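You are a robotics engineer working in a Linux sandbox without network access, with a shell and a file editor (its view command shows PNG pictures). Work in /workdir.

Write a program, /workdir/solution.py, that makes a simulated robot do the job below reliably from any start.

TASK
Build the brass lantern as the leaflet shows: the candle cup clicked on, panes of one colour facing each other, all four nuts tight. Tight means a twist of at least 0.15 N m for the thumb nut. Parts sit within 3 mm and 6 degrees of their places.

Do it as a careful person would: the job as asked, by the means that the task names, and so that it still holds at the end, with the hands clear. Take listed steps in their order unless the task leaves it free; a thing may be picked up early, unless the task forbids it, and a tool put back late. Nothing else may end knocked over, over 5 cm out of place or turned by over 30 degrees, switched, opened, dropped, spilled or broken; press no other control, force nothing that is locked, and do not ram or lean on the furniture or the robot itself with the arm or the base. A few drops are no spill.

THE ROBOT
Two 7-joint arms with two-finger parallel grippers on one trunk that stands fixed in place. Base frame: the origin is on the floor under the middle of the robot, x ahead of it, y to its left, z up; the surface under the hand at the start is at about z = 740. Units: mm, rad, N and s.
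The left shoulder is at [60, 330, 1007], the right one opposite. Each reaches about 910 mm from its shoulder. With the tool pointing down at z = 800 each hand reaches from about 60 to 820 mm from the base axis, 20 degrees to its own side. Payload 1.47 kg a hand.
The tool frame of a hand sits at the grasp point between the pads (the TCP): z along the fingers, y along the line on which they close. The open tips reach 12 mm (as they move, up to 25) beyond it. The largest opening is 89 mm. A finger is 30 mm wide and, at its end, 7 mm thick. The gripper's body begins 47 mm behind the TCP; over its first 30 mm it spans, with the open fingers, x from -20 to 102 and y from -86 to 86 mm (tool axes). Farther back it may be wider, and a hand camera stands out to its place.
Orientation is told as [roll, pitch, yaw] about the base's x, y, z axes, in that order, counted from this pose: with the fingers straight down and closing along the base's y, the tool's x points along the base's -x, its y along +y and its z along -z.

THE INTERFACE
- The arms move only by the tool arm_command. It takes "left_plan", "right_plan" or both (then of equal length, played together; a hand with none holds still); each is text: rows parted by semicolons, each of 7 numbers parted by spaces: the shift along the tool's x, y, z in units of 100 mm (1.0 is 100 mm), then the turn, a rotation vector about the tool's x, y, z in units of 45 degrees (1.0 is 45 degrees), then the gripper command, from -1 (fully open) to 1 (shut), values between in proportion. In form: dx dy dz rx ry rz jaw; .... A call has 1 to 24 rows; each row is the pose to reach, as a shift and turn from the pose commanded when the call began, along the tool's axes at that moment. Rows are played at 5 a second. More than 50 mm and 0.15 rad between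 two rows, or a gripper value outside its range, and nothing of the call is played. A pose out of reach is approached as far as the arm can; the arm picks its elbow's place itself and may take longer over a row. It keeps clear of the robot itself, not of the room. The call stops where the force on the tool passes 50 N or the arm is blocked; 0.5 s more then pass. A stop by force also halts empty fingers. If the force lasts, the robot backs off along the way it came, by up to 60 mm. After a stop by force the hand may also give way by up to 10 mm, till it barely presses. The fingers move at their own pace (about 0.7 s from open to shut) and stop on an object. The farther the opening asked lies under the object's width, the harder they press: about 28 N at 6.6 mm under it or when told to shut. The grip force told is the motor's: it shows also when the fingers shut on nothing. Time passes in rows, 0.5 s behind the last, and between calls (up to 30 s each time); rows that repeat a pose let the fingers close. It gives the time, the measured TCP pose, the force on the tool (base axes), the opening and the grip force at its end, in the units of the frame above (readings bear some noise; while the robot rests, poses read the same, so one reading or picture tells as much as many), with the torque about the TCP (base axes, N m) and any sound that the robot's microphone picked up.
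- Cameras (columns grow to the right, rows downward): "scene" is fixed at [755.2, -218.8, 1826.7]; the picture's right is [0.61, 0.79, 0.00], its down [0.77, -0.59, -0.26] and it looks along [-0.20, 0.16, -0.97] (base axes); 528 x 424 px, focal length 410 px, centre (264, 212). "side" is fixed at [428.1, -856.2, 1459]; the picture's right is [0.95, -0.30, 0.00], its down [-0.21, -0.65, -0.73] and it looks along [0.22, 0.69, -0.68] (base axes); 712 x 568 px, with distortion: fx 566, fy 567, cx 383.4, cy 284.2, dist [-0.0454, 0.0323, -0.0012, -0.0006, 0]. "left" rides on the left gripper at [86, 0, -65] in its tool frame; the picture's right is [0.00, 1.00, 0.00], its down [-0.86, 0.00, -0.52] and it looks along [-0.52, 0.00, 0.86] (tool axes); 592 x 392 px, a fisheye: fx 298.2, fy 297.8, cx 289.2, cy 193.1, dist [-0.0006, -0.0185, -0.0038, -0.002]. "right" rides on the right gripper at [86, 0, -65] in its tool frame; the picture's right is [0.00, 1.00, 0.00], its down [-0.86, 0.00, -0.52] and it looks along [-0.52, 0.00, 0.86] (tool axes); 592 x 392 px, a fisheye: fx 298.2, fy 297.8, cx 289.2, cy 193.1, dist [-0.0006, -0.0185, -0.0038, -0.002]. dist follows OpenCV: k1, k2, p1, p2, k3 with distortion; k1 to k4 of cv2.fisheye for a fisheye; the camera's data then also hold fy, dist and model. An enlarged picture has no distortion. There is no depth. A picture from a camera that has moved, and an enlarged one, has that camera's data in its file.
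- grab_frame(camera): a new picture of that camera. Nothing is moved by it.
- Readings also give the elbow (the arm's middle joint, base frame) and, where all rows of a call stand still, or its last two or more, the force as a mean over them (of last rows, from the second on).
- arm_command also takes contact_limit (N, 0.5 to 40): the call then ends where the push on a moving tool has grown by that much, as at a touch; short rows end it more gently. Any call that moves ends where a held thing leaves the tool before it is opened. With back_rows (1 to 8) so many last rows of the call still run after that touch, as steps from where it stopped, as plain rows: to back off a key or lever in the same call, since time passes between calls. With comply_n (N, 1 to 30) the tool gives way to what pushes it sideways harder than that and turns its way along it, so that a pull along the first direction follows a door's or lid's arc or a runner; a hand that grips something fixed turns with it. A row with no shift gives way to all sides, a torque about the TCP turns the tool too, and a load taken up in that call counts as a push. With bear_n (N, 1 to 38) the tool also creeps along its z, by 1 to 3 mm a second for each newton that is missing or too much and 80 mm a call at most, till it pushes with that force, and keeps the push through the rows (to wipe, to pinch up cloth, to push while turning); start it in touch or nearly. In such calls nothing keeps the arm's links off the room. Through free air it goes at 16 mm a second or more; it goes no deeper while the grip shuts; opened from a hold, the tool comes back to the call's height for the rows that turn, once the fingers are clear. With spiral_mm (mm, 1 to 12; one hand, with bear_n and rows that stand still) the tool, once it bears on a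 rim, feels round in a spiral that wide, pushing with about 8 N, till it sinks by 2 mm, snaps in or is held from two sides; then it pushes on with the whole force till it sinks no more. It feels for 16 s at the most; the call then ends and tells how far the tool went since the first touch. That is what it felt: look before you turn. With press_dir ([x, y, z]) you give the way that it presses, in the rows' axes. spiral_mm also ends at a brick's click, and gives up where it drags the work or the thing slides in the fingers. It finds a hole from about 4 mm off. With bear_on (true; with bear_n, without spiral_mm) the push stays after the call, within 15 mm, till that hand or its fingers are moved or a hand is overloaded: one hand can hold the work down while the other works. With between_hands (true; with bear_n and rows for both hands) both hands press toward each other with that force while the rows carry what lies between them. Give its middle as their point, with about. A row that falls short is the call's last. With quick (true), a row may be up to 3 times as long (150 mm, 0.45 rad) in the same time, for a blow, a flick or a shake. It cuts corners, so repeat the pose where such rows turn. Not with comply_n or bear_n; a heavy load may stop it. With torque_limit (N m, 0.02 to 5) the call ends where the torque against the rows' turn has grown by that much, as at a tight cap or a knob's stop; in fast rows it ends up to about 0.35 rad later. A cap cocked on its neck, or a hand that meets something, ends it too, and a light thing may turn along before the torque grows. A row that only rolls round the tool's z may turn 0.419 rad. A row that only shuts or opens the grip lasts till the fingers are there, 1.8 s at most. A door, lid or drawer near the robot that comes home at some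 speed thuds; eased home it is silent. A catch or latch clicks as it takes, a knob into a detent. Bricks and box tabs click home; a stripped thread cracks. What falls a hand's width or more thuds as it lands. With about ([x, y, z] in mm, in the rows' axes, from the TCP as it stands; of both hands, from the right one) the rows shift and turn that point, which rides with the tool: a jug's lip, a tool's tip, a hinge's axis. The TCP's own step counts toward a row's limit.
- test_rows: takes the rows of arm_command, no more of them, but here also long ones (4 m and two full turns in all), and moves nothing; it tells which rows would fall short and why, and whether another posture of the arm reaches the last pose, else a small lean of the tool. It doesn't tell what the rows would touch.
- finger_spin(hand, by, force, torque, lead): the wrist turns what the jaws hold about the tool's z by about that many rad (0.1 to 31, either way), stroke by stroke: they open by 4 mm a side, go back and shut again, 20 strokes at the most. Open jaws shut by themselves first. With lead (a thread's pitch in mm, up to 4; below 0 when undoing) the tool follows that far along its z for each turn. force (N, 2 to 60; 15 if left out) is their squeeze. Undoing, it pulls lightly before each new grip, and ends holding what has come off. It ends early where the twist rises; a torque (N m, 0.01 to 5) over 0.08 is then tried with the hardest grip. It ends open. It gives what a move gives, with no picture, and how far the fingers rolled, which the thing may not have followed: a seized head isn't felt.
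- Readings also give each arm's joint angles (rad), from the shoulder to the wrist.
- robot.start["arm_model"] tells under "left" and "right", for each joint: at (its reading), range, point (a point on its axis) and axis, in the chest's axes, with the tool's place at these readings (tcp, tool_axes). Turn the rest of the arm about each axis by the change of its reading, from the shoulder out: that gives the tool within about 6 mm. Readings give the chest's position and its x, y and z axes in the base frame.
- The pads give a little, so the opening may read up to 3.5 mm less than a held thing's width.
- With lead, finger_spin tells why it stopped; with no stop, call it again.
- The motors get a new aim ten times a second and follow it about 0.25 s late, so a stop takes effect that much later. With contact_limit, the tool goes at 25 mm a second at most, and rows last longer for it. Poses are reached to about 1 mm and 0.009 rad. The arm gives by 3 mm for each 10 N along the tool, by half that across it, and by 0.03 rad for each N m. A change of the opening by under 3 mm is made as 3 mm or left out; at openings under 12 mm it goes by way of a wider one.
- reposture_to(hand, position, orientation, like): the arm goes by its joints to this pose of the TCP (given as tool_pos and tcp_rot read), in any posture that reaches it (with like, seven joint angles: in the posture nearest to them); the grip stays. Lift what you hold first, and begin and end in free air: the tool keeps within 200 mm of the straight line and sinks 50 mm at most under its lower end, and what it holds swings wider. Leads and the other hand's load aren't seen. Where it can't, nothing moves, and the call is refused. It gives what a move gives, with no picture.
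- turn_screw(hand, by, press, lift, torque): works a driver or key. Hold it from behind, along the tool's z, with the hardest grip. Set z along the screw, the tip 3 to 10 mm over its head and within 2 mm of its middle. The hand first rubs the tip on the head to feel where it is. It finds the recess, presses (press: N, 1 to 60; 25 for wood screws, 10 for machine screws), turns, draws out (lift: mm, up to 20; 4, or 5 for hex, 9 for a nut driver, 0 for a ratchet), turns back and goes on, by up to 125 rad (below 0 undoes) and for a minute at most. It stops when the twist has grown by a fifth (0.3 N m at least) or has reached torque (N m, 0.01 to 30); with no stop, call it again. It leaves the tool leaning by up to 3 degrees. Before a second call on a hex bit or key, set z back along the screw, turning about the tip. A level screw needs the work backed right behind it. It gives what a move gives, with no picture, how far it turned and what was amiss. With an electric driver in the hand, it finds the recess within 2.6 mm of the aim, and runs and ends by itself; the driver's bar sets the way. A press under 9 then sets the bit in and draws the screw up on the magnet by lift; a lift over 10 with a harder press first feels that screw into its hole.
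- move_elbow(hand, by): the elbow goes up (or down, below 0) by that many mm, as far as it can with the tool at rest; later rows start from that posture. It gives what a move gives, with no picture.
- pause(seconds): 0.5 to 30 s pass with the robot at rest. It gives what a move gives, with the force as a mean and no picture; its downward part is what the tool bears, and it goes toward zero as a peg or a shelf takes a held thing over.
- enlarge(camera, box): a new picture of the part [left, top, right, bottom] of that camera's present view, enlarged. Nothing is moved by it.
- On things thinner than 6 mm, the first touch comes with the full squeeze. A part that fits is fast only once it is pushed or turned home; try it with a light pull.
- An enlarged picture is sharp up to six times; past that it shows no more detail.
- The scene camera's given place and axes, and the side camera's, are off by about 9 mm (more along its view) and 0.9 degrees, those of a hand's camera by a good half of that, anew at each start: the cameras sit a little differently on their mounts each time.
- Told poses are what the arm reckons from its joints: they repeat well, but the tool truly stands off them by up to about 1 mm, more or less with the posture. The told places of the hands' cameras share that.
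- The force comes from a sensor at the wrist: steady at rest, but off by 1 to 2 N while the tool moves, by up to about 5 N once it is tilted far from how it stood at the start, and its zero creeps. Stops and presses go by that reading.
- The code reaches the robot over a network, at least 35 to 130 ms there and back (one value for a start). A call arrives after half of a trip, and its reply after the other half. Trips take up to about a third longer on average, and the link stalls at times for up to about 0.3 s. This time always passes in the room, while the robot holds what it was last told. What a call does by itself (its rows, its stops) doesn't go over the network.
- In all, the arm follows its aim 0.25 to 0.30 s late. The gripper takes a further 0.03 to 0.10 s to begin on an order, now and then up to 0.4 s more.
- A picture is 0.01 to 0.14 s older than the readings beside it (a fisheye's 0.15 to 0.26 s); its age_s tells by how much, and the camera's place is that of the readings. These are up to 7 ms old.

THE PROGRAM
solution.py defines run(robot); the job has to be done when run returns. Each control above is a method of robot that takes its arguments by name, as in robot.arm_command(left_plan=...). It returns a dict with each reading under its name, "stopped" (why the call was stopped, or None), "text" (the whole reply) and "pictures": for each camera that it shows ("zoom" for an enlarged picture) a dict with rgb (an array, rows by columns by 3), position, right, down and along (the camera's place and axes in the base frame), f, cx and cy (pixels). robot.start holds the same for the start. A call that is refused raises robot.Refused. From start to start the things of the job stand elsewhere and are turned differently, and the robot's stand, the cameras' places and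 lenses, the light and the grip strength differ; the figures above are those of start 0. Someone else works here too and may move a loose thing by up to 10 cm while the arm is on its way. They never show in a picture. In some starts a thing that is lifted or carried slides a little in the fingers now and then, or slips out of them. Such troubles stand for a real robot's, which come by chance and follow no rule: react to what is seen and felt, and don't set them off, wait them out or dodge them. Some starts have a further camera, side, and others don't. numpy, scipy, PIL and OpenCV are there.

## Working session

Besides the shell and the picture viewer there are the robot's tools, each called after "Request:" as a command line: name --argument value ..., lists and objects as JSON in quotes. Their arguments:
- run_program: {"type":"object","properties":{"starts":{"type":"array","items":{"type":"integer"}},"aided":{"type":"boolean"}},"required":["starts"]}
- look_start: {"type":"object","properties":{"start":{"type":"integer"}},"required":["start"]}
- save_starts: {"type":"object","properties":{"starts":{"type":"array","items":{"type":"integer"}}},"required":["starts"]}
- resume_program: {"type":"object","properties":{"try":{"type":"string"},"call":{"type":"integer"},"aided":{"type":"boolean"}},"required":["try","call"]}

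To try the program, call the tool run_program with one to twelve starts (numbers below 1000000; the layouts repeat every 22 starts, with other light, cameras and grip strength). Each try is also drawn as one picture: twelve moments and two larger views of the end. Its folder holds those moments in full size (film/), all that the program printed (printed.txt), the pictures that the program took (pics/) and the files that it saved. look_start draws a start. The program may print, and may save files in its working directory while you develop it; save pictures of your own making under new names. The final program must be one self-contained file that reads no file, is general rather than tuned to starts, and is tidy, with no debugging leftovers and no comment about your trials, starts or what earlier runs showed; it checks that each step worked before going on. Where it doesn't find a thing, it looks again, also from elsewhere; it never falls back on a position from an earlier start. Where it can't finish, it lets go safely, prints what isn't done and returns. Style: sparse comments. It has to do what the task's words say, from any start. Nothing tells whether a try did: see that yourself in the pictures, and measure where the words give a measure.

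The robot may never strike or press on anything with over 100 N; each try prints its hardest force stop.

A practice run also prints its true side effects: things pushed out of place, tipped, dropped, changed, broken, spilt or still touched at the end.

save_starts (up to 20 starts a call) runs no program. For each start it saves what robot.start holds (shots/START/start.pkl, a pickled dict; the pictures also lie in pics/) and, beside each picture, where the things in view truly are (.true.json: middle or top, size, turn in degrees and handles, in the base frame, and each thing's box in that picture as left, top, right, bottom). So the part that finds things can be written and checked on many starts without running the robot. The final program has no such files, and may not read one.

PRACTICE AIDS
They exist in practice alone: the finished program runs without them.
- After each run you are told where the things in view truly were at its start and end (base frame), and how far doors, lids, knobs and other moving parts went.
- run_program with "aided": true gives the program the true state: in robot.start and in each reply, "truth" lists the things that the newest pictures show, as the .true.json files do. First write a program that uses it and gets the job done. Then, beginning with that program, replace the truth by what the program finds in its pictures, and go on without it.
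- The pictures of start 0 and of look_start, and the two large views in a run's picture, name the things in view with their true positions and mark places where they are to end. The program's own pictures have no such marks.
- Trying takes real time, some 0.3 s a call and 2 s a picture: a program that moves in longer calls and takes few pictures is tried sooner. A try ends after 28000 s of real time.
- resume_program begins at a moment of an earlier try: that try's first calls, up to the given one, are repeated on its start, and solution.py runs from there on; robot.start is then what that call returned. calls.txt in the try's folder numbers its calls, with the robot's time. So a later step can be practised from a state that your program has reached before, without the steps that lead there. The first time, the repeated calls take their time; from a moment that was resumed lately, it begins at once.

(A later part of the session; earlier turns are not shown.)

```bash
cd /workdir; cat src/d_fit.py src/e_hand.py
```

```text
# ---------------------------------------------------------------- pictures

LENS_TILT = 31.2 * DEG
LENS = frame((86, 0, -65), np.array([[0, 1, 0], [-np.cos(LENS_TILT), 0, -np.sin(LENS_TILT)],
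                                     [-np.sin(LENS_TILT), 0, np.cos(LENS_TILT)]]).T)


def told_pose(picture):
    return rigid(frame(picture["position"], np.array([picture["right"], picture["down"], picture["along"]]).T))


class View:
    """A hand camera's picture; lens is the camera's told pose on the tool, mount its true one relative to that."""

    def __init__(self, picture, lens, mount, opening=89.0, table=None):
        self.rgb = np.ascontiguousarray(picture["rgb"])
        self.focal = np.array([picture["f"], picture.get("fy", picture["f"])])
        self.centre = np.array([picture["cx"], picture["cy"]]) - 0.5
        self.dist = picture["dist"] if picture.get("model") == "fisheye" else None
        self.told = told_pose(picture)
        self.tool, self.pose = self.told @ inv(lens), self.told @ mount
        self.table, self.fingers = table, [(finger_shape(round(opening)), self.tool)]
        self.maps = {}

    @property
    def eye(self):
        return self.pose[:3, 3]

    def bend(self, angle):
        return 1 + angle ** 2 * np.polyval(self.dist[::-1], angle ** 2)

    def project(self, points):
        v = (points - self.eye) @ self.pose[:3, :3]
        if self.dist is None:
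            return v[..., :2] / np.maximum(v[..., 2:], 1e-3) * self.focal + self.centre
        r = np.hypot(v[..., :1], v[..., 1:2]) + 1e-9
        angle = np.minimum(np.arctan2(r, v[..., 2:]), 1.4)
        return v[..., :2] / r * angle * self.bend(angle) * self.focal + self.centre

    def rays(self, pixels):
        """Directions in the camera's axes."""
        x = (pixels - self.centre) / self.focal
        if self.dist is None:
            return unit(np.c_[x, np.ones(len(x))])
        angle = r = norm(x, axis=1, keepdims=True)
        for _ in range(10):
            angle = r / self.bend(angle)
        return np.c_[unit(x) * np.sin(angle), np.cos(angle)]

    def inside(self, pixels, margin=3):
        within = ((pixels > margin) & (pixels < np.array(self.rgb.shape[1::-1]) - 1 - margin)).all(-1)
        return within if self.dist is None else within & (norm(pixels - self.centre, axis=-1) < 0.97 * self.focal[0])

    def silhouette(self, shape, pose):
        mask = np.zeros(self.rgb.shape[:2], np.uint8)
        for _, _, corners in shape.solids:
            cv2.fillConvexPoly(mask, cv2.convexHull(self.project(apply(pose, corners)).round().astype(np.int32)), 1)
        return cv2.dilate(mask, np.ones((5, 5), np.uint8)) > 0

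    def image(self, level):
        if level not in self.maps:
            self.maps[level] = (cv2.pyrDown(self.image(level - 1)) if level
                                else cv2.GaussianBlur(self.rgb.astype(np.float32), (0, 0), 0.7))
        return self.maps[level]

    def grain(self, level):
        """Edge direction per pixel, as a doubled angle whose length saturates with contrast."""
        if ("grain", level) not in self.maps:
            gx, gy = (cv2.Sobel(self.image(level), cv2.CV_32F, *d, scale=1 / 8) for d in ((1, 0), (0, 1)))
            xx, xy, yy = (gx * gx).sum(2), (gx * gy).sum(2), (gy * gy).sum(2)
            field = np.dstack([xx - yy, 2 * xy]) / (xx + yy + 60)[..., None]
            self.maps["grain", level] = cv2.GaussianBlur(field, (0, 0), 0.6)
        return self.maps["grain", level]

    def ignoring(self, shape, pose):
        """A copy of the view in which the shape's edges count for nothing."""
        view, pixels = copy(self), Edges(self, shape, pose, most=5000).pixels
        view.maps = {("grain", level): self.grain(level).copy() for level in range(5)}
        for level, pixel in product(range(5), pixels):
            cv2.circle(view.maps["grain", level], (pixel / 2 ** level).round().astype(int), 1 + (level == 0), 0, -1)
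        return view


def lookup(image, pixels):
    flat = pixels.astype(np.float32).reshape(len(pixels), -1, 2)
    values = cv2.remap(image, flat, None, cv2.INTER_LINEAR, borderMode=cv2.BORDER_REPLICATE)
    return values.reshape(pixels.shape[:-1] + image.shape[2:])


class Edges:
    """The edge points of a shape that a view shows, and how they move when the shape does."""

    def __init__(self, view, shape, pose, others=(), most=400):
        self.view = view
        eye = apply(inv(pose), view.eye)
        sight = eye - shape.points
        left, right = (sight * shape.left).sum(1) > 0, (sight * shape.right).sum(1) > 0
        index = np.flatnonzero(np.where(shape.smooth, left ^ right, left | right))
        points = apply(pose, shape.points[index])
        pixels = view.project(points)
        step = view.project(points + 0.1 * shape.tangents[index] @ pose[:3, :3].T) - pixels
        keep = np.flatnonzero(view.inside(pixels))
        length = np.cumsum(norm(step[keep], axis=1))
        if len(keep):
            stride = max(length[-1] / most, np.percentile(np.diff(length, prepend=0), 80))
            keep = keep[np.diff(length // stride, prepend=-1) > 0]
        keep = keep[~shape.hides(eye, shape.points[index[keep]])]
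        self.whole = len(keep)
        ray = apply(pose, shape.middle) - view.eye
        for other, where in [*view.fingers, *others]:
            offset = apply(where, other.middle) - view.eye
            if len(keep) and norm(np.cross(offset, unit(ray))) < other.radius + shape.radius:
                back = inv(where)
                keep = keep[~other.hides(apply(back, view.eye), apply(back, points[keep]))]
        self.index, self.points, self.pixels = index[keep], points[keep], pixels[keep]
        self.along = unit(step[keep])
        self.across = self.along[:, ::-1] * [1, -1]
        self.rate = np.stack([view.project(self.points + 0.1 * a) - self.pixels for a in (X, Y, Z)], 2) / 0.1
        self.scale = np.median(norm(self.rate, axis=(1, 2))) / 2 ** 0.5 if len(keep) else 1.0

    def motion(self, pivot):
        """Pixel shift per step along, and per turn about, the axes of the pivot frame."""
        swing = np.cross((self.points - pivot[:3, 3])[:, None], self.rate)
        return np.concatenate([self.rate @ pivot[:3, :3], swing @ pivot[:3, :3]], 2)

    def level(self, blur):
        return int(np.clip(np.round(np.log2(blur * self.scale)), 0, 4))

    def agreement(self, blur, pixels=None):
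        level = self.level(blur)
        field = lookup(self.view.grain(level), (self.pixels[None] if pixels is None else pixels) / 2 ** level)
        nx, ny = self.across.T
        return field[..., 0] * (nx * nx - ny * ny) + field[..., 1] * (2 * nx * ny)

    def offsets(self, reach):
        """Signed pixel distances to the likeliest edge across each point, and a trust in each."""
        level = self.level(reach / 4)
        size = 2 ** level
        reach = max(reach * self.scale / size, 1.5)
        steps = np.arange(-np.ceil(reach) - 2, np.ceil(reach) + 2.1, 0.5)
        grid = (self.pixels[:, None, None] / size + steps[:, None, None] * self.across[:, None, None]
                + np.array([-1.5, 0, 1.5])[:, None] * self.along[:, None, None])
        profile = lookup(self.view.image(level), grid).mean(2)
        slope = norm(profile[:, 2:] - profile[:, :-2], axis=2)
        before, middle, after = slope[:, :-2], slope[:, 1:-1], slope[:, 2:]
        steps = steps[2:-2]
        trust = middle ** 2 / (middle ** 2 + 36) * ((middle >= before) & (middle > after))
        merit = trust * middle ** 0.25 * np.exp(-(steps / reach) ** 2)
        best = np.arange(len(merit)), merit.argmax(1)
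        fine = 0.25 * (after[best] - before[best]) / np.maximum(2 * middle[best] - before[best] - after[best], 1e-6)
        return (steps[best[1]] + np.clip(fine, -0.5, 0.5)) * size, trust[best]


class Fit:
    """Fits a shape's pose to views. spread: the prior's deviations along and about the pivot's axes."""

    def __init__(self, shape, pose, views, others, spread, pivot=None):
        self.shape, self.views, self.others = shape, views, others
        self.spread = np.array(spread, float) * [1, 1, 1, DEG, DEG, DEG]
        self.pivot = frame(apply(pose, shape.middle)) if pivot is None else pivot
        self.first, self.step = pose, np.zeros(6)
        self.score = 0.0

    @property
    def pose(self):
        return self.pivot @ frame(self.step[:3], rot(self.step[3:])) @ inv(self.pivot) @ self.first

    def edges(self, most):
        found = [Edges(view, self.shape, self.pose, self.others, most) for view in self.views]
        pivot = self.pivot @ shift(*self.step[:3])
        return [(e, e.motion(pivot)) for e in found if len(e.index) > 5]

    def search(self, blur, count=1200):
        """Random search over the prior's range, narrowing round the best few."""
        edges = self.edges(160)
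        if not edges:
            return self
        width = np.minimum(2.5 * self.spread, 1e3)
        fine = np.minimum(self.spread, blur * np.r_[1, 1, 1, [1.5 / self.shape.radius] * 3])
        tries = RANDOM.uniform(-1, 1, (count, 6)) * width - self.step
        tries[0] = 0
        for blur, width in ((blur, fine), (blur / 2, fine / 2), (blur / 3, fine / 4), (blur / 4, fine)):
            score = sum(e.agreement(blur, e.pixels + (m @ tries.T).transpose(2, 0, 1)).sum(1) for e, m in edges)
            score /= sum(len(e.index) for e, _ in edges)
            score -= 0.003 * (((self.step + tries) / (self.spread + 1e-9)) ** 2).sum(1)
            best = tries[np.argsort(-score)[:12]]
            tries = np.vstack([best, np.repeat(best, 24, 0) + RANDOM.normal(size=(288, 6)) * width])
        self.step, self.score = self.step + best[0], score.max()
        return self

    def refine(self, reaches=(1.5, 1.0, 0.6, 0.4)):
        for reach in reaches:
            rows, misses, trusts = [], [], []
            for e, motion in self.edges(500):
                offset, trust = e.offsets(reach)
                noise = 0.4 + 0.25 * reach * e.scale
                rows.append((e.across[:, :, None] * motion).sum(1) * self.spread / noise)
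                misses.append(offset / noise)
                trusts.append(trust)
            if not rows:
                self.score = 0.0
                return self
            rows, misses, trusts = np.vstack(rows), np.concatenate(misses), np.concatenate(trusts)
            now, change = self.step / (self.spread + 1e-12), np.zeros(6)
            for _ in range(6):
                weight = 0.25 * trusts / (1 + (misses - rows @ change) ** 2 / 2) ** 2
                normal = rows.T @ (rows * weight[:, None]) + np.eye(6)
                change = np.linalg.solve(normal, rows.T @ (weight * misses) - now)
            self.step = self.step + change * self.spread
            self.doubt = np.sqrt(np.diag(inv(normal))) * self.spread
        edges = [e for e, _ in self.edges(500)]
        enough = max(sum(len(e.index) for e in edges), 0.4 * sum(e.whole for e in edges), 30)
        self.score = sum(e.agreement(0.3).sum() for e in edges) / enough
        return self


# ---------------------------------------------------------------- hands

DOWN = np.diag([1.0, -1.0, -1.0])
WIDEST = 88.9


def tool_pose(p, swing, lean=(0, 0, 0)):
    """Fingers down and the camera towards the heading swing, then leant by a level rotation vector."""
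    return frame(p, rot(lean) @ rot(Z * swing) @ DOWN)


def swing_and_lean(T, near):
    lean = between(-Z, T[:3, 2])
    return near + wrap(heading(rot(-lean) @ T[:3, 0]) - near), lean


class Mishap(Exception):
    """Something that a new look and another try may put right; part is a thing whose place is in doubt."""

    def __init__(self, text, part=None):
        super().__init__(text)
        self.part = part


class NoWay(Mishap):
    """No grasp takes the part from where it is to where it is wanted."""


class Hand:
    def __init__(self, robot, name, readings):
        self.robot, self.name, self.readings = robot, name, readings
        self.side = 1 if name == "left" else -1
        self.shoulder = np.array(readings["chest position"]) + robot.start["arm_model"][name]["point"][0]
        self.camera = robot.start["pictures"][name]
        self.lenses = [inv(self.pose) @ told_pose(self.camera)]
        self.mount, self.table = np.eye(4), None
        self.width, self.load, self.grasp, self.tare = WIDEST, None, None, 0.0
        self.aim, self.drift, self.role = self.pose, 1.0, "working"

    def call(self, control, **arguments):
        reply = getattr(self.robot, control)(**arguments)
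        self.readings.update(reply)
        return reply

    def read(self, what):
        return np.array(self.readings[f"{self.name}_{what}"], float)

    @property
    def pose(self):
        R = Rotation.from_euler("xyz", self.read("tcp_rot")).as_matrix() @ np.diag([-1.0, 1, -1])
        return frame(self.read("tool_pos"), R)

    @property
    def opening(self):
        return float(self.read("opening"))

    @property
    def lens(self):
        return rigid(np.mean(self.lenses, 0))

    @property
    def in_hand(self):
        return inv(self.grasp.pose)

    def wound(self, outward):
        """Whether a joint is on its way to its stop, or would be if the arm reached outward."""
        base, lean, upper, _, forearm, bend, _ = self.read("joint angles")
        return max(abs(base) - 0.4, abs(upper) - 0.4, abs(forearm)) > 1.8 or bend < -0.3 or (
            outward and lean < 0 and abs(upper) > 0.45)

    def bearing(self, T):
        return heading(T[:3, 3] - self.shoulder)

    def posture(self, T):
        """With the elbow up: the reach to spare in mm, the wrist's bend and roll, and the forearm's twist."""
        z = T[..., :3, 2]
        forearm = flange = T[..., :3, 3] - 247 * z - self.shoulder
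        for _ in range(3):
            out = unit(forearm - dot(forearm, z)[..., None] * z)
            wrist = flange - 76 * out
            reach, way = norm(wrist, axis=-1, keepdims=True), unit(wrist)
            drop = np.arccos(np.minimum((351 ** 2 + reach ** 2 - 298 ** 2) / (702 * reach), 1)) + 12.75 * DEG
            forearm = np.cos(drop) * way - np.sin(drop) * unit(Z - way * way[..., 2:])
        roll = np.arctan2(dot(out, T[..., :3, 1]), dot(out, T[..., :3, 0]))
        bend = dot(forearm, z)
        twist = dot(unit(z - bend[..., None] * forearm), unit(forearm * forearm[..., 2:] - Z))
        return 649 - reach[..., 0], np.arccos(np.clip(bend, -1, 1)), roll, np.arccos(np.clip(twist, -1, 1))

    def strain(self, T):
        """How awkward a pose is; infinite if the arm can't take it."""
        spare, bend, roll, twist = self.posture(T)
        lean = np.arccos(np.clip(-T[..., 2, 2], -1, 1))
        cost = (lean ** 2 + 0.3 * (np.maximum(40 - spare, 0) / 30) ** 2 + 2 * np.maximum(0.45 - bend, 0)
                + 0.02 * roll ** 2 + 0.3 * np.maximum(abs(roll) - 2, 0) + 0.5 * np.maximum(twist - 1.1, 0))
        possible = (spare > 5) & (abs(roll) < 2.55) & (abs(bend - 1.2) < 1) & (twist < 1.6) & (lean < 1.4)
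        return np.where(possible, cost, np.inf)

    def within_reach(self, T):
        for _ in range(40):
            if self.posture(T)[0] > 8:
                break
            T = frame(5 * unit((self.shoulder - T[:3, 3]) * [1, 1, 0])) @ T
        return T

    def path(self, goals, stride, sweep, start=None):
        """Poses through the goals; the wrist never rolls across its end stop."""
        last = self.aim if start is None else start
        _, _, _, _, forearm, _, wrist = self.read("joint angles")
        roll = self.posture(last)[2] if start is not None or abs(forearm) > 1.2 else self.side * wrist
        swing, lean = swing_and_lean(last, self.bearing(last) + roll)
        poses = []
        for goal in goals:
            to_swing, to_lean = swing_and_lean(goal, self.bearing(goal) + self.posture(goal)[2])
            way = goal[:3, 3] - last[:3, 3]
            count = int(1.25 * max(norm(way) / stride, (abs(to_swing - swing) + norm(to_lean - lean)) / sweep)) + 1
            for t in np.arange(1, count + 1) / count:
                t -= 0.25 * np.sin(2 * np.pi * t) / (2 * np.pi)
                poses.append(tool_pose(last[:3, 3] + way * t, swing + (to_swing - swing) * t, lean + (to_lean - lean) * t))
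            last, swing, lean = goal, to_swing, to_lean
        return poses

    def rows(self, poses):
        steps = [inv(self.aim) @ T for T in poses]
        jaw = np.clip(1 - 2 * self.width / WIDEST, -1, 1)
        text = ";".join(" ".join(f"{v:.5f}" for v in (*s[:3, 3] / 100, *rotvec(s) / (np.pi / 4), jaw)) for s in steps)
        return {self.name + "_plan": text}

    def play(self, poses, **options):
        stopped = self.call("arm_command", **self.rows(poses), **options)["stopped"]
        miss = inv(poses[-1]) @ self.pose
        if not stopped and norm(miss[:3, 3]) + 100 * norm(rotvec(miss)) > 8 + norm(self.read("force")):
            stopped = "fell short"
        self.aim, self.drift = (self.pose, 1.0) if stopped else (poses[-1], self.drift)
        return stopped

    def settle(self):
        """Rows count from the commanded pose, which is never told; at rest in free air the measured one shows it."""
        miss = inv(self.aim) @ self.pose
        self.aim = self.aim @ frame(self.drift * miss[:3, 3], rot(self.drift * rotvec(miss)))
        self.drift = max(self.drift / (1 + self.drift), 0.25)

    def move(self, *goals, stride=45, sweep=0.14, still=1, **options):
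        """Goes through the goals; tells why it was stopped, if it was."""
        poses = self.path(goals, stride, sweep)
        poses += poses[-1:] * still
        for part in np.array_split(np.array(poses), -(-len(poses) // 24)):
            stopped = self.play(part, **options)
            if stopped:
                return stopped
        if still:
            self.settle()
        return None

    def grip(self, width):
        self.width = width
        self.play([self.aim])
        return self.opening

    def act(self, control, **arguments):
        """A control that moves this hand by itself."""
        reply = self.call(control, hand=self.name, **arguments)
        self.aim, self.drift = self.pose, 1.0
        return reply

    def unwind(self):
        """Takes up the plainest posture, high over the hand's own side of the table."""
        for bearing in (0.25, 0.6):
            position = self.shoulder + rot(Z * self.side * bearing) @ (560, 0, 45)
            with suppress(self.robot.Refused):
                return self.act("reposture_to", position=position.tolist(), like=[-bearing, 0.3, 0, 2.2, 0, 1.4, 0],
                                orientation=[0, 0, wrap(self.side * bearing + np.pi)])["stopped"]
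        return None

    def outlook(self, T):
        """The view from a tool pose, for its geometry only."""
        right, down, along, position = (T @ LENS)[:3].T
        return View(dict(self.camera, position=position, right=right, down=down, along=along), LENS, self.mount)

    def picture(self, points=None, margin=8):
        """The camera's whole view, or an enlarged one of the given points."""
        if points is None:
            picture = self.call("grab_frame", camera=self.name)["pictures"][self.name]
        else:
            pixels = self.outlook(self.pose).project(np.asarray(points))
            size = np.array(self.camera["rgb"].shape[1::-1])
            low, high = np.clip(pixels.min(0) - margin, 0, size - 60), np.clip(pixels.max(0) + margin, 60, size)
            grow = np.maximum(60 - (high - low), 0) / 2
            box = [int(v) for v in (*np.maximum(low - grow, 0), *np.minimum(high + grow, size))]
            picture = self.call("enlarge", camera=self.name, box=box)["pictures"]["zoom"]
        self.lenses.append(inv(self.pose) @ told_pose(picture))
        return View(picture, self.lens, self.mount, self.opening, self.table)


def calibrate(views, lens):
    """The camera's mount, from the open fingers' outline and from features that the views have in common."""
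    mean = copy(views[0])
    mean.rgb = np.mean([view.rgb for view in views], 0).astype(np.uint8)
    mean.pose, mean.fingers, mean.maps = lens, [], {}
    fingers = Fit(finger_outline(), np.eye(4), [mean], [], (6, 5, 7, 0.6, 0.6, 0.6), frame()).search(5, 4000).search(2).refine()
    seen, told = (inv(lens) @ fingers.pose)[:3, 3], inv(lens)[:3, 3]

    sift = cv2.SIFT_create(contrastThreshold=0.02, enable_precise_upscale=True)
    features, pairs = [], []
    for view in views:
        keys, looks = sift.detectAndCompute(cv2.cvtColor(view.rgb, cv2.COLOR_RGB2GRAY), None)
        features.append((np.array([key.pt for key in keys]), looks))
    for i, (pixels, looks) in enumerate(features):
        for j, (pixels2, looks2) in enumerate(features[:i]):
            matches = [(a.queryIdx, a.trainIdx) for a, b in cv2.BFMatcher().knnMatch(looks, looks2, k=2)
                       if a.distance < 0.8 * b.distance]
            a, b = np.array(matches, int).reshape(-1, 2).T
            moved = norm(pixels[a] - pixels2[b], axis=1) > 4
            pairs.append((i, j, views[i].rays(pixels[a[moved]]), views[j].rays(pixels2[b[moved]])))

    def misses(x):
        poses = [view.told @ frame(x[:3] + d[:3], rot(x[3:6] + d[3:])) for view, d in zip(views, x[6:].reshape(-1, 6))]
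        out = []
        for i, j, a, b in pairs:
            a, b, base = a @ poses[i][:3, :3].T, b @ poses[j][:3, :3].T, poses[j][:3, 3] - poses[i][:3, 3]
            one, two = np.cross(base, a), np.cross(base, b)
            out.append(300 * (one * b).sum(1) / np.sqrt((one ** 2 + two ** 2).sum(1)))
        return np.concatenate(out)

    def cost(x, noise):
        miss = misses(x) / noise
        held = (x[:3] + rot(x[3:6]) @ seen - told) / 0.2 * (fingers.score > 0.6)
        return np.r_[np.sign(miss) * np.sqrt(np.log1p(miss ** 2)), x / prior, held]

    prior = np.r_[5, 5, 5, 0.01, 0.01, 0.01, np.tile([0.5, 0.5, 0.5, 0.001, 0.001, 0.001], len(views))]
    x = np.zeros(len(prior))
    for noise in (5, 1.5, 0.6):
        x = least_squares(cost, x, x_scale=prior, args=(noise,), max_nfev=15).x
    mount = frame(x[:3], rot(x[3:6]))
    mean.pose = lens @ mount
    fingers = Fit(finger_outline(), np.eye(4), [mean], [], (1, 1, 1, 0.05, 0.05, 0.05), frame()).search(1).refine()
    return inv(lens) @ inv(fingers.pose) @ lens @ mount if fingers.score > 0.6 else mount
```

```bash
cd /workdir; cat src/f_find.py
```

```text
# ---------------------------------------------------------------- finding things

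# How each kind can rest: (tilt, the turn about the vertical after which it looks the same), in degrees.
RESTS = {
    "foot": [(0, 90)], "lantern": [(0, 360)], "roof": [(0, 90)],
    "cup": [(0, 0), (180, 0), (90, 360)], "candle": [(0, 0), (90, 360)], "post": [(0, 90), (90, 180)],
    "panel": [(0, 180), (90, 180)], "pane": [(0, 180), (90, 180)], "nut": [(0, 0), (90, 360), (143.6, 360)],
}
ROUND, SHEETS, TRAYS = ("cup", "candle", "nut"), ("panel", "pane"), ("board", "rack")
WORK_AREA = np.array([(440, -720), (900, 580)], float)


class Part:
    """A loose part is propped if it leans on others. One in the lantern has a seat, in the foot's frame,
    and stands by rise over it; the cup and the nuts are home only once they are fast."""

    def __init__(self, kind, colour, pose=np.eye(4), shape=None):
        self.kind, self.colour, self.pose, self.shape = kind, colour, pose, shape or SHAPES[kind]
        self.score, self.propped, self.seat, self.rise, self.fast = 0.0, False, None, 0.0, False

    def at(self, pose):
        return Part(self.kind, self.colour, pose, self.shape)

    @property
    def middle(self):
        return apply(self.pose, self.shape.middle)

    @property
    def corners(self):
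        return apply(self.pose, self.shape.corners)

    @property
    def home(self):
        return self.seat is not None and self.rise == 0 and (self.fast or self.kind not in ("cup", "nut"))

    @property
    def flipped(self):
        return self.pose @ frame(self.shape.middle) @ turn(X, np.pi) @ frame(-self.shape.middle)

    @property
    def gripped(self):
        """The pose once the fingers have shut: a sheet that leans in its slot straightens."""
        leans = self.kind in SHEETS and self.pose[2, 2] > 0.985 and not self.propped
        return upright(self.pose, 7) if leans else self.pose

    @property
    def twins(self):
        """The poses that describe the part equally well; sheets and posts have no top end of their own."""
        return [T for T in (self.pose, self.flipped) if T[2, 2] > -0.5] if self.kind in (*SHEETS, "post") else [self.pose]

    def distance(self, points):
        return self.shape.distance(apply(inv(self.pose), points))

    def tint(self, views, others):
        """The share of the part's rim that has its colour in the views."""
        shares = []
        for view in views:
            points = Edges(view, self.shape, self.pose, [(part.shape, part.pose) for part in others]).points
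            if len(points) > 5:
                rgb = lookup(view.image(0), view.project(points + 2.5 * unit(self.middle - points)))
                shares += list(colours(rgb, view.table)[self.colour])
        return np.mean(shares or [0])

    def fit(self, views, others, spread, pivot=None):
        """A fit to the views; spread is along and about the pivot's axes, upright ones if none is given."""
        if pivot is None:
            pivot = frame(self.middle) @ turn(Z, heading(self.pose[:3, 0]))
        spread = np.array(spread, float)
        if self.kind in ROUND:
            spread[3:][abs(self.pose[:3, 2] @ pivot[:3, :3]) > 0.9] = 0
        hiding = [(part.shape, part.pose) for part in others if part is not self]
        return Fit(self.shape, self.pose, views, hiding, spread, pivot)


def resting(part, tilt, yaw):
    """The pose that has the part's middle over the origin and its lowest point at height 0."""
    T = turn(Z, yaw * DEG) @ turn(X, tilt * DEG) @ shift(*-part.shape.middle)
    return shift(z=-apply(T, part.shape.corners)[:, 2].min()) @ T


def rests(part):
    if part.kind in TRAYS:
        return [resting(part, 0, yaw) for yaw in range(-20, 21, 2)]
    step = min(400 / part.shape.radius, 24)
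    return [resting(part, tilt, yaw) for tilt, period in RESTS[part.kind] for yaw in np.arange(0, period or 1, step)]


def table_colour(views):
    grid = np.mgrid[500:820:8, -600:500:8, TABLE:TABLE + 1].reshape(3, -1).T
    pixels = [view.project(grid) for view in views]
    seen = np.vstack([lookup(view.image(0), p[view.inside(p)]) for view, p in zip(views, pixels)])
    seen = seen[np.argsort((seen[:, 0] + 8) / (seen[:, 1] + 8))]
    return np.median(seen[len(seen) // 20:len(seen) // 3], 0)


def colours(rgb, table):
    """Which pixels have which colour, judged against the table's own."""
    r, g, b = np.moveaxis(np.log((rgb + 8) / (table + 8)), -1, 0)
    warm, red = r - b, r - g
    return {
        "brass": (warm > 1.08) & (red < 0.27 + 0.22 * warm) & (red > 0.12 + 0.17 * warm),
        "orange": (warm > 0.8) & (red > 0.3 + 0.21 * warm) & (r > -0.05),
        "dark": (warm > 0.5) & (red > 0.2 + 0.27 * warm) & (r < -0.1),
        "white": (warm > 0.25) & (warm < 0.68) & (red < 0.08 + 0.5 * warm) & (r > 0.1),
        "blue": (warm < 0.55) & (red > 0.09 + 0.5 * warm),
        "wood": (warm > 0.68) & (warm < 1.08) & (red < 0.2 + 0.3 * warm),
        "table": (abs(warm) < 0.17) & (abs(red - 0.5 * warm) < 0.07),
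    }


class Survey:
    """For each point of a grid over the table, the share of the views that show each colour there."""
    STEP, RISE = 3, 6

    def __init__(self, views, area):
        self.views = views
        (x0, y0), (x1, y1) = area
        self.grid = np.moveaxis(np.mgrid[x0:x1:self.STEP, y0:y1:self.STEP], 0, -1)
        self.layers, self.labels = {}, []
        for view in views:
            masks = colours(view.image(0), view.table)
            self.names = list(masks)
            label = np.select(list(masks.values()), range(2, len(masks) + 2), 1).astype(np.uint8)
            label[~view.inside(np.moveaxis(np.indices(label.shape)[::-1], 0, -1))] = 0
            label[view.silhouette(*view.fingers[0])] = 0
            self.labels.append(label)

    def level(self, z):
        return max(round((z - TABLE - 2) / self.RISE), 0)

    def share(self, colour, level):
        if level not in self.layers:
            points = np.dstack([self.grid, np.full(self.grid.shape[:2], TABLE + 2 + level * self.RISE)])
            seen = np.array([cv2.remap(label, view.project(points).astype(np.float32), None, cv2.INTER_NEAREST)
                             for view, label in zip(self.views, self.labels)])
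            count = np.float32(0.7) + (seen > 0).sum(0, np.float32)
            self.layers[level] = {name: (seen == i + 2).sum(0, np.float32) / count for i, name in enumerate(self.names)}
        return self.layers[level][colour]

    def covered(self, parts, margin):
        """The cells of the grid that lie under or near the parts."""
        mask = np.zeros(self.grid.shape[:2], np.uint8)
        for part in parts:
            mask |= self.cells(part.corners)
        return cv2.distanceTransform(1 - mask, cv2.DIST_L2, 5) <= margin / self.STEP

    def table_outline(self):
        """The corners of the table, as far as the views show it."""
        top = cv2.morphologyEx((self.share("table", 0) > 0.5).astype(np.uint8), cv2.MORPH_OPEN, np.ones((5, 5), np.uint8))
        return cv2.convexHull(self.grid[top > 0].astype(np.float32))[:, 0]

    def cells(self, outline):
        mask = np.zeros(self.grid.shape[:2], np.uint8)
        cells = np.round((outline[:, :2] - self.grid[0, 0]) / self.STEP).astype(np.int32)
        return cv2.fillConvexPoly(mask, cv2.convexHull(cells[:, ::-1].copy()), 1)

    def table_top(self, outline, parts):
        """Places on the table, and how far each is from its edge and from things that are no part of the job."""
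        top = (self.share("table", 0) > 0.3) | self.covered(parts, 30)
        top = cv2.morphologyEx(top.astype(np.uint8), cv2.MORPH_CLOSE, np.ones((9, 9), np.uint8))
        margins = cv2.distanceTransform(np.pad(top * self.cells(outline), 1), cv2.DIST_L2, 5)[1:-1:2, 1:-1:2] * self.STEP
        places = self.grid[::2, ::2][margins > 0]
        return np.c_[places, np.full(len(places), TABLE)], margins[margins > 0]

    def match(self, shape, shares, pose):
        """How well the colour fills the part's outline, and stops there, at each place of the grid."""
        points = apply(pose, shape.points[np.linspace(0, len(shape.points) - 1, 61).astype(int)])
        outward = points - apply(pose, shape.middle)
        total = 0
        for weight, probes in ((1, points - 2.5 * unit(outward)), (-0.7, points + 7 * unit(outward * [1, 1, 0]))):
            for probe in probes:
                cells = -np.round(probe[:2] / self.STEP).astype(int)
                total = total + weight * np.roll(shares(self.level(probe[2])), cells, (0, 1))
        return total / len(points)

    def find(self, sample, count, known, outline):
        """Sightings of parts like the sample that are not among the known ones, till so many are sure."""
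        poses = [shift(z=TABLE if sample.kind in TRAYS else TABLE + 5) @ pose for pose in rests(sample)]
        free = ~self.covered([part for part in known if part.colour == sample.colour], 5)
        shares = lru_cache(lambda level: self.share(sample.colour, level) * free)
        matches = np.array([self.match(sample.shape, shares, pose) for pose in poses])
        best = matches.max(0) * free * self.cells(outline) * np.interp(self.grid[..., 0], (810, 920), (1, 0.4))
        found = []
        for _ in range(count + 12):
            cell = np.unravel_index(best.argmax(), best.shape)
            if best[cell] < 0.06 or sum(part.score > 0.38 + 0.5 * best[cell] for part in found) >= count:
                break
            near = norm(self.grid - self.grid[cell], axis=2)
            scores, places = matches[:, near < 10], self.grid[near < 10]
            guesses = [sample.at(shift(*places[scores[i].argmax()]) @ poses[i])
                       for i in np.argsort(-scores.max(1))[:None if sample.kind in ROUND else 4]]
            part = self.confirm(guesses, known + found)
            if part:
                part.score += 0.5 * best[cell]
                found.append(part)
                best[self.covered([part], 6)] = 0
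            best[near < 18] = 0
        return sorted(found, key=lambda part: -part.score)

    def unexplained(self, colour, known):
        """The shares of a colour at all levels, leaving out what the known parts show or hide."""
        rest = copy(self)
        rest.layers, rest.labels = {}, [label.copy() for label in self.labels]
        for (view, label), part in product(zip(self.views, rest.labels), known):
            if part.kind not in TRAYS:
                label[view.silhouette(part.shape, part.pose) & ((label != self.names.index(colour) + 2) | (part.colour == colour))] = 0
        return np.dstack([rest.share(colour, level) for level in range(self.level(TABLE + 230))])

    def tumbled(self, sample, hints, known, outline):
        """Parts like the sample in any pose, as when one leans on others; hints are parts found at rest."""
        volume, spacing = self.unexplained(sample.colour, known), np.array([self.STEP, self.STEP, self.RISE])
        origin, shape = np.r_[self.grid[0, 0], TABLE + 2], sample.shape
        points = shape.points[np.linspace(0, len(shape.points) - 1, 61).astype(int)] - shape.middle
        probes = np.vstack([points - 2.5 * unit(points), points + 7 * unit(points)])

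        def match(places, turns):
            at = places[:, None] + probes @ turns.transpose(0, 2, 1)
            shares = map_coordinates(volume, np.moveaxis((at - origin) / spacing, -1, 0), order=1, mode="nearest")
            return shares @ np.repeat((1, -0.7), 61) / 61 - 0.03 * np.maximum(TABLE - 1 - at[:, :61, 2].min(1), 0)

        peaks = gaussian_filter(np.maximum(volume - 0.4, 0), shape.radius / 4 / spacing) * self.cells(outline)[..., None]
        guesses = [hint.pose for hint in hints]
        for _ in range(4):
            place = origin + spacing * np.unravel_index(peaks.argmax(), peaks.shape)
            peaks[norm(self.grid - place[:2], axis=2) < shape.radius + 10] = 0
            if len(self.showing(place)) > 2:
                guesses += [T @ shift(*-shape.middle) for T in swarm(match, place, shape.radius)]
        found, lean = [], min(250 / shape.radius, 8)
        for guess in map(sample.at, guesses):
            views = self.showing(guess.middle)
            fit = guess.fit(views, known, (3, 3, 3, lean, lean, lean), guess.pose @ frame(shape.middle))
            part = sample.at(fit.search(2.5, 600).refine((2.5, 1.5, 1)).pose)
            part.score = fit.score + 0.5 * match(part.middle[None], part.pose[None, :3, :3])[0] - 0.06
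            part.score, part.propped = part.score - 0.03 * max(sunk(part, known) - 2.5, 0), True
            if fit.score > 0.25 and len(views) > 2:
                found.append(part)
        return found

    def showing(self, point, within=np.inf):
        """The nearest views that have the point in them."""
        views = [view for view in self.views if view.inside(view.project(point), 15) and norm(view.eye - point) < within]
        return sorted(views, key=lambda view: norm(view.eye - point))[:5]

    def confirm(self, guesses, known):
        guesses = [guess for guess in guesses if not any(overlap(guess, part) for part in known)]
        if not guesses:
            return None
        part = likeliest(guesses, self.showing(guesses[0].middle), known, (2.5, 1.5, 1))
        return part if part.score > 0.2 else None


def swarm(match, place, radius, groups=8, size=300):
    """Well matching poses near a place; the groups narrow down apart, so that look-alike poses survive."""
    turns = Rotation.from_quat(RANDOM.normal(size=(groups * size, 4)))
    places = place + RANDOM.normal(size=(groups * size, 3)) * radius / 5
    for width in np.geomspace(radius / 6, 0.6, 14):
        order = np.argsort(-match(places, turns.as_matrix()).reshape(groups, size))
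        parents = np.repeat(order[:, :size // 30] + size * np.arange(groups)[:, None], 30)
        noise = RANDOM.normal(size=(len(parents), 6)) * width
        noise[::30] = 0
        places, turns = places[parents] + noise[:, :3], Rotation.from_rotvec(noise[:, 3:] * 2 / radius) * turns[parents]
    return [frame(p, R) for p, R in zip(places[::size], turns.as_matrix()[::size])]


def ground(points, known):
    """The height of the table, or of the board or rack on it, under each point."""
    level = np.array(points) * [1, 1, 0] + [0, 0, TABLE + 4]
    height = np.full(len(level), TABLE)
    for tray in known:
        if tray.kind in TRAYS:
            size = tray.shape.corners.max(0)[:2]
            height[(abs(apply(inv(tray.pose), level)[:, :2]) < size).all(1)] = BOARD
    return height


def sunk(part, known):
    return (ground(part.corners, known) - part.corners[:, 2]).max() if part.kind not in TRAYS else 0


def likeliest(guesses, views, known, reaches):
    """Sets each guess on the ground and fits it; one that lies across an edge may lean."""
    fits = []
    for guess in guesses:
        heights = ground(guess.corners, known) if guess.kind not in TRAYS else np.array([TABLE])
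        across = np.ptp(heights) > 0
        if not across or abs(sunk(guess, known)) > 2.5:
            guess.pose = shift(z=heights.mean() - guess.corners[:, 2].min()) @ guess.pose
        lean = 220 / guess.shape.radius if across else 2.5 if guess.kind in SHEETS else 1
        turned = min(200 / guess.shape.radius, 8)
        fits.append(guess.fit(views, known, (3, 3, 3 if across else 1, lean, lean, turned)).search(reaches[0], 400))
    parts = []
    for fit in sorted(fits, key=lambda fit: -fit.score)[:4]:
        part = guesses[0].at(fit.refine(reaches).pose)
        if part.kind in TRAYS:
            part.pose = shift(*part.pose[:2, 3], TABLE) @ turn(Z, heading(part.pose[:3, 0]))
        free = not any(overlap(part, other) for other in known)
        part.score = free * (fit.score - 0.03 * max(abs(sunk(part, known)) - 2.5, 0))
        parts.append(part)
    return max(parts, key=lambda part: part.score)


def overlap(a, b):
    if b.kind == "board" and a.kind in ("nut", "cup"):
        return norm(apply(inv(b.pose), a.middle)[:2] - RING) < 16
    if norm(a.middle - b.middle) > a.shape.radius + b.shape.radius or (a.kind in TRAYS) != (b.kind in TRAYS):
        return False
    points = a.middle + 0.7 * (apply(a.pose, a.shape.points[::5]) - a.middle)
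    return (b.distance(points) < (-1 if b.kind == "foot" else 1)).mean() > 0.15


STOCK = {("board", "wood"): 1, ("rack", "wood"): 1, ("foot", "brass"): 1, ("roof", "brass"): 1, ("post", "dark"): 4,
         ("candle", "white"): 1, ("pane", "blue"): 2, ("pane", "orange"): 2, ("panel", "brass"): 4,
         ("cup", "brass"): 1, ("nut", "brass"): 4}
LOOKALIKES = ("cup", "nut")
```

```bash
cd /workdir; cat src/g_plan.py
```

```text
# ---------------------------------------------------------------- planning

# A way to grip a part: the place between the fingers, with z towards the wrist and y the closing direction; the
# width there; the turns about z and y; how far the fingertips reach past the place, and stand aside of it; a cost.
Hold = namedtuple("Hold", "place width step pitches reaches asides cost")
Grasp = namedtuple("Grasp", "pose width opening")
ANY = (*range(-160, 161, 10), -5, 5)
ON_END = turn(X, np.pi / 2)
ON_FACE = [turn(X, side * np.pi / 2) @ shift(z=1.5) for side in (1, -1)]


def sheet_holds(height, depth):
    """By the faces at the top, by the faces at an end, and with the pads' corners across the edges where it lies flat."""
    return ([Hold(shift(z=height - depth), 3, 180, ANY, (depth, depth - 6), (0, 7, -7), 0)]
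            + [Hold(shift(x, 0, height - depth), 3, 180, (0, 10, -10, 20, -20), (depth, depth - 6), (0,), 0.25) for x in (-13, 13)]
            + [Hold(shift(x, 0, height / 2), 3, 180, range(0, 360, 15), (4,), (0,), 0.6) for x in (-34, 34)]
            + [Hold(shift(x, 0, height / 2) @ face, height, 180, (20, -20, 32, -32), (0,), (15, -15), 0.5 + abs(x) / 100)
               for x in (-35, -22, 0, 22, 35) for face in ON_FACE])


HOLDS = {
    "cup": [Hold(shift(z=19), 27, 15, ANY, (7, 4), (0, 7, -7), 0),
            Hold(shift(z=5), 38, 15, range(0, 360, 15), (6, 2), (0, 7, -7), 0.8)],
    "candle": [Hold(shift(z=46), 21, 15, ANY, (12, 7, 3), (0, 7, -7), 0),
               Hold(shift(z=16), 21, 30, range(0, 360, 15), (7,), (0,), 1)],
    "post": [Hold(shift(z=96), 18, 90, ANY, (14, 7, 2), (0, 7, -7), 0),
             Hold(shift(z=55), 18, 90, range(0, 360, 15), (6, 0), (0,), 1)],
    "panel": sheet_holds(36, 9), "pane": sheet_holds(72, 12),
    "roof": [Hold(shift(z=58), 24, 15, (0, 5, -5, 10, -10, 20, -20), (9,), (0,), 0)],
    "nut": [Hold(shift(z=18), 24.8, 15, ANY, (9, 6, 3), (0, 3.5, -3.5, 7, -7), 0),
            Hold(shift(z=16.5) @ ON_END, 33, 180, range(0, 360, 10), (7, 4), (0, 7, -7), 1)],
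}


@lru_cache(maxsize=None)
def grasps(kind):
    """Tool poses in the part's own frame, with the widths, openings and costs that go with them."""
    poses, facts = [], []
    for hold in HOLDS[kind]:
        arounds = np.array([hold.place @ tool_pose((0, 0, 0), angle * DEG) for angle in range(0, 360, hold.step)])
        for pitch, reach, aside in product(hold.pitches, hold.reaches, hold.asides):
            turned = arounds @ turn(Y, pitch * DEG) @ shift(aside, 0, reach - tip_depth(hold.width))
            fits = gripper_shape(round(hold.width + 2)).distance(apply(inv(turned[0]), SHAPES[kind].points)).min() > 0
            if fits and (abs(pitch) >= 30 or not aside or hold.cost):
                for room, cramped in ((30, 0), (16, 0.2), (8, 0.45)) if hold.width < 5 else ((16, 0), (8, 0.25)):
                    cost = hold.cost + 0.03 * (hold.reaches[0] - reach) + 0.015 * abs(aside) + cramped
                    poses.append(turned)
                    facts += [(hold.width, round(max(hold.width + room, 13)), cost)] * len(turned)
    return np.vstack(poses), *np.array(facts).T


def released(width, opening):
    return round(min(opening, width + 16))


def alike(kind, pose):
    """The poses in which the part is just as well placed."""
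    step = 15 if kind in ROUND else 180 if kind in SHEETS else 90
    return [pose @ turn(Z, angle * DEG) for angle in range(0, 360, step)]


def clearance(shape, pose, parts):
    """Roughly the gap between a shape and the parts; the ground may come a little nearer."""
    points = apply(pose, shape.hull)
    gap = points[:, 2].min() - TABLE + 1.5
    for part in parts:
        near = points[norm(points - part.middle, axis=1) < part.shape.radius + 30]
        if len(near) and near[:, 2].min() < part.corners[:, 2].max() + 40:
            theirs = apply(inv(pose) @ part.pose, part.shape.hull)
            gap = min(gap, min(part.distance(near).min(), shape.distance(theirs).min()) + 1.5 * (part.kind in TRAYS))
    return gap


def approach_room(opening, pose, parts):
    """The least gap that the open gripper has on its way in."""
    room = np.inf
    for back in np.linspace(0, HOVER, 5):
        if room > 1.5:
            room = min(room, clearance(gripper_shape(round(opening)), pose @ shift(z=-back), parts))
    return room


def lowest(poses, widths):
    """The height of the gripper's lowest point at each pose."""
    heights = np.zeros(poses.shape[:-2])
    for width in np.unique(widths):
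        corners = gripper_shape(round(width)).corners
        rows = poses[..., widths == width, 2, :]
        heights[..., widths == width] = (rows[..., :3] @ corners[ConvexHull(corners).vertices].T).min(-1) + rows[..., 3]
    return heights


def plan(hand, part, targets, rises, parts, allowed=None, extra=0.0, tries=0):
    """The easiest (cost, grasp, target) that takes the part to one of the targets, or None.

    rises: the heights over the target at which the hand has to be able to hold it.
    allowed tells which grasps may be used, extra is each target's own cost.
    After failed tries it asks for more room and adds a random cost, so as to go another way."""
    held, others, targets = hand.load is part, [other for other in parts if other is not part], np.array(targets)
    poses, widths, openings, costs = (np.array([v]) for v in (*hand.grasp, 0.0)) if held else grasps(part.kind)
    picks = part.gripped @ poses
    usable = allowed(poses) if allowed else np.ones(len(poses), bool)
    if not held:
        usable &= (abs(picks[:, 2, 1]) < 0.8) & (lowest(picks, widths) > ground(part.corners, parts).min() + 1)
        costs = costs + np.maximum.reduce([hand.strain(T) for T in (picks, picks @ shift(z=-HOVER), shift(z=LIFT) @ picks)])
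    index = np.flatnonzero(usable & np.isfinite(costs))
    places = targets[:, None] @ poses[index]
    possible = (abs(places[..., 2, 1]) < 0.2) & (places[..., 2, 2] < -0.15)
    possible &= lowest(places, widths[index]) > ground(targets[:, :3, 3], parts)[:, None] + 1
    totals = np.full(possible.shape, np.inf)
    totals[possible] = np.maximum.reduce([hand.strain(shift(z=rise) @ places[possible]) for rise in (0, *rises)])
    totals += costs[index] + np.reshape(extra, (-1, 1)) + 0.15 * tries * RANDOM.random(len(index))

    @lru_cache(maxsize=None)
    def room_to_pick(i):
        room = 10 if held else approach_room(openings[i], picks[i], parts)
        return room if held or room < 2.5 or clearance(gripper_shape(round(widths[i])), picks[i], others) > 1.5 else 0

    @lru_cache(maxsize=None)
    def hidden(i):
        eye = (picks[i] @ shift(z=-HOVER) @ LENS)[:3, 3]
        points = apply(part.pose, part.shape.points[::len(part.shape.points) // 40])
        return np.any([other.shape.hides(*(apply(inv(other.pose), p) for p in (eye, points))) for other in others
                       if norm(other.middle - part.middle) < 200] + [np.zeros(len(points))], 0).mean()

    best, checks = None, 0
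    for flat in np.argsort(totals, axis=None):
        k, j = np.unravel_index(flat, totals.shape)
        i = index[j]
        if not totals[k, j] < (best[0] if best else np.inf) or checks + room_to_pick.cache_info().currsize > 900:
            break
        room, shape = room_to_pick(i), gripper_shape(released(widths[i], openings[i]))
        for rise in (0, 25):
            if room >= 2.5:
                room, checks = min(room, clearance(shape, shift(z=rise) @ places[k, j], others)), checks + 1
        if room >= 2.5:
            cost = totals[k, j] + 0.1 * (1 + tries) * max(5 - room, 0) + 1.5 * max(hidden(i) - 0.3, 0) * (not held)
            if not best or cost < best[0]:
                best = cost, Grasp(poses[i], widths[i], round(openings[i])), targets[k]
    return best


def pushes(hands, part, parts):
    """The level pushes (hand, first pose, step, strain) for which the shut fingers and the part have room.

    Along the rack's lanes its holders only guide the part."""
    others, fingers = [other for other in parts if other is not part], gripper_shape(0)
    points = apply(part.pose, part.shape.hull) - part.middle
    axis = heading(part.pose[:3, 0 if part.kind in SHEETS else 2])
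    ways = [(rot(Z * (axis + angle * DEG)) @ X, others) for angle in np.arange(0, 360, 22.5)]
    ways += [(sign * rack.pose[:3, 1], [other for other in others if other is not rack]) for rack in others for sign in (1, -1)
             if rack.kind == "rack" and ground([part.middle], [rack]) > TABLE]
    for way, obstacles in ways:
        way = unit(way * [1, 1, 0])
        snug = min(clearance(part.shape, shift(z=1) @ part.pose, obstacles), 1) - 1.5
        steps = list(takewhile(lambda step: clearance(part.shape, frame(step + Z) @ part.pose, obstacles) > snug,
                               np.outer(np.arange(10, 241, 10), way)))[1::2]
        lane = points[abs(points @ np.cross(Z, way)) < 16]
        rear = (lane @ way).min()
        for hand, quarter, lean, depth in product(hands, range(4), (0, 25), (-3, 1)) if steps else ():
            tips = part.middle + (rear - (21, 14)[quarter % 2]) * way
            tips[2] = max(tips[2] + lane[lane @ way < rear + 4, 2].min() + depth, ground([tips], parts)[0] - 1)
            first = tool_pose(tips, heading(way) + quarter * np.pi / 2,
                              lean * DEG * np.cross(rot(Z * hand.bearing(frame(tips))) @ X, Z)) @ shift(z=-tip_depth(0))
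            first = shift(z=tips[2] - apply(first, fingers.corners)[:, 2].min()) @ first
            if np.isfinite(hand.strain(first)) and clearance(fingers, shift(z=2.5) @ first, parts) > 2.5:
                for step in takewhile(lambda step: clearance(fingers, frame(step + 2.5 * Z) @ first, others) > 2.5, steps):
                    yield hand, first, step, hand.strain(first) + hand.strain(frame(step) @ first) + 0.2 * depth


def meetings(giver, taker, site):
    """Tool poses for a hand that holds a sheet, which turn one of its long edges to the other hand; the best first."""
    part, poses, offers = giver.load, [], []
    places = np.array([(site[0] + x, site[1] + y, TABLE + z) for x in (0, 60, 120) for y in range(-180, 181, 45)
                       for z in range(90, 251, 40)])
    for flip in (np.eye(4), inv(part.pose) @ part.flipped):
        grasp = inv(flip) @ giver.grasp.pose
        up, across = unit(Z - grasp[:3, 2]), unit(-Z - grasp[:3, 2]) * giver.side
        for yaw, tilt in product((0, 20, -20), (0, 10, -10)) if abs(grasp[2, 2]) < 0.9 else ():
            R = rot(Z * yaw * DEG) @ rot(X * tilt * DEG) @ np.array([np.cross(across, up), across, up])
            sheets = np.array([frame(place, R) @ frame(-part.shape.middle) for place in places])
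            poses.append(sheets @ grasp)
            offers.append([sheets @ tool_pose(2.5 * part.shape.middle, swing) for swing in (0, np.pi)])
    if not poses:
        return []
    costs = giver.strain(np.array(poses)) + taker.strain(np.array(offers)).min(1)
    costs += (places[:, 2] - TABLE) / 150 + np.maximum(170 - norm(places[:, :2] - site, axis=1), 0) / 60
    return np.vstack(poses)[np.argsort(costs, axis=None)[:np.isfinite(costs).sum()]]


def viewpoint(at, swing, raised, distance=320):
    """The tool pose whose camera looks at a place on the table."""
    T = tool_pose((0, 0, 0), swing * DEG) @ turn(Y, raised * DEG)
    camera = T @ LENS
    return frame(np.array([*at[:2], TABLE]) - distance * camera[:3, 2] - camera[:3, 3], T[:3, :3])


def lookouts(hand, foot):
    """Tool poses on the hand's own side from which its camera sees the lantern and what is held over it."""
    scene = apply(foot, [(x, y, z) for x, y in 1.3 * RODS for z in (0, 230)])
    found = []
    for around, roll, aside, up in product(range(70, 121, 10), range(-90, 91, 15), (-25, 0, 25), (0, 12)):
        back = rot(Z * hand.side * around * DEG) @ rot(-Y * 36 * DEG)
        camera = frame(foot[:3, 3] + 130 * Z + 420 * back[:, 0], back @ np.array([Y, -Z, -X]).T)
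        T = camera @ turn(Z, roll * DEG) @ turn(Y, aside * DEG) @ turn(X, -up * DEG) @ inv(LENS)
        view = hand.outlook(T)
        pixels = view.project(scene)
        if view.inside(pixels, 5).all() and pixels[:, 1].max() < 280 and norm((T - foot)[:2, 3]) > 260:
            found.append(T)
    return np.array(found)


HOVER, LIFT = 55, 35
VIEWPOINTS = {
    "right": [((640, -300), -100, 10), ((660, -480), -20, 22), ((690, -330), 0, 35), ((640, -380), 90, 10),
              ((660, -140), 30, 28), ((650, -30), -60, 15)],
    "left": [((640, 280), 100, 10), ((660, 380), 10, 22), ((690, 250), 0, 35), ((640, 280), -90, 10),
             ((660, 60), -30, 28)],
}
```

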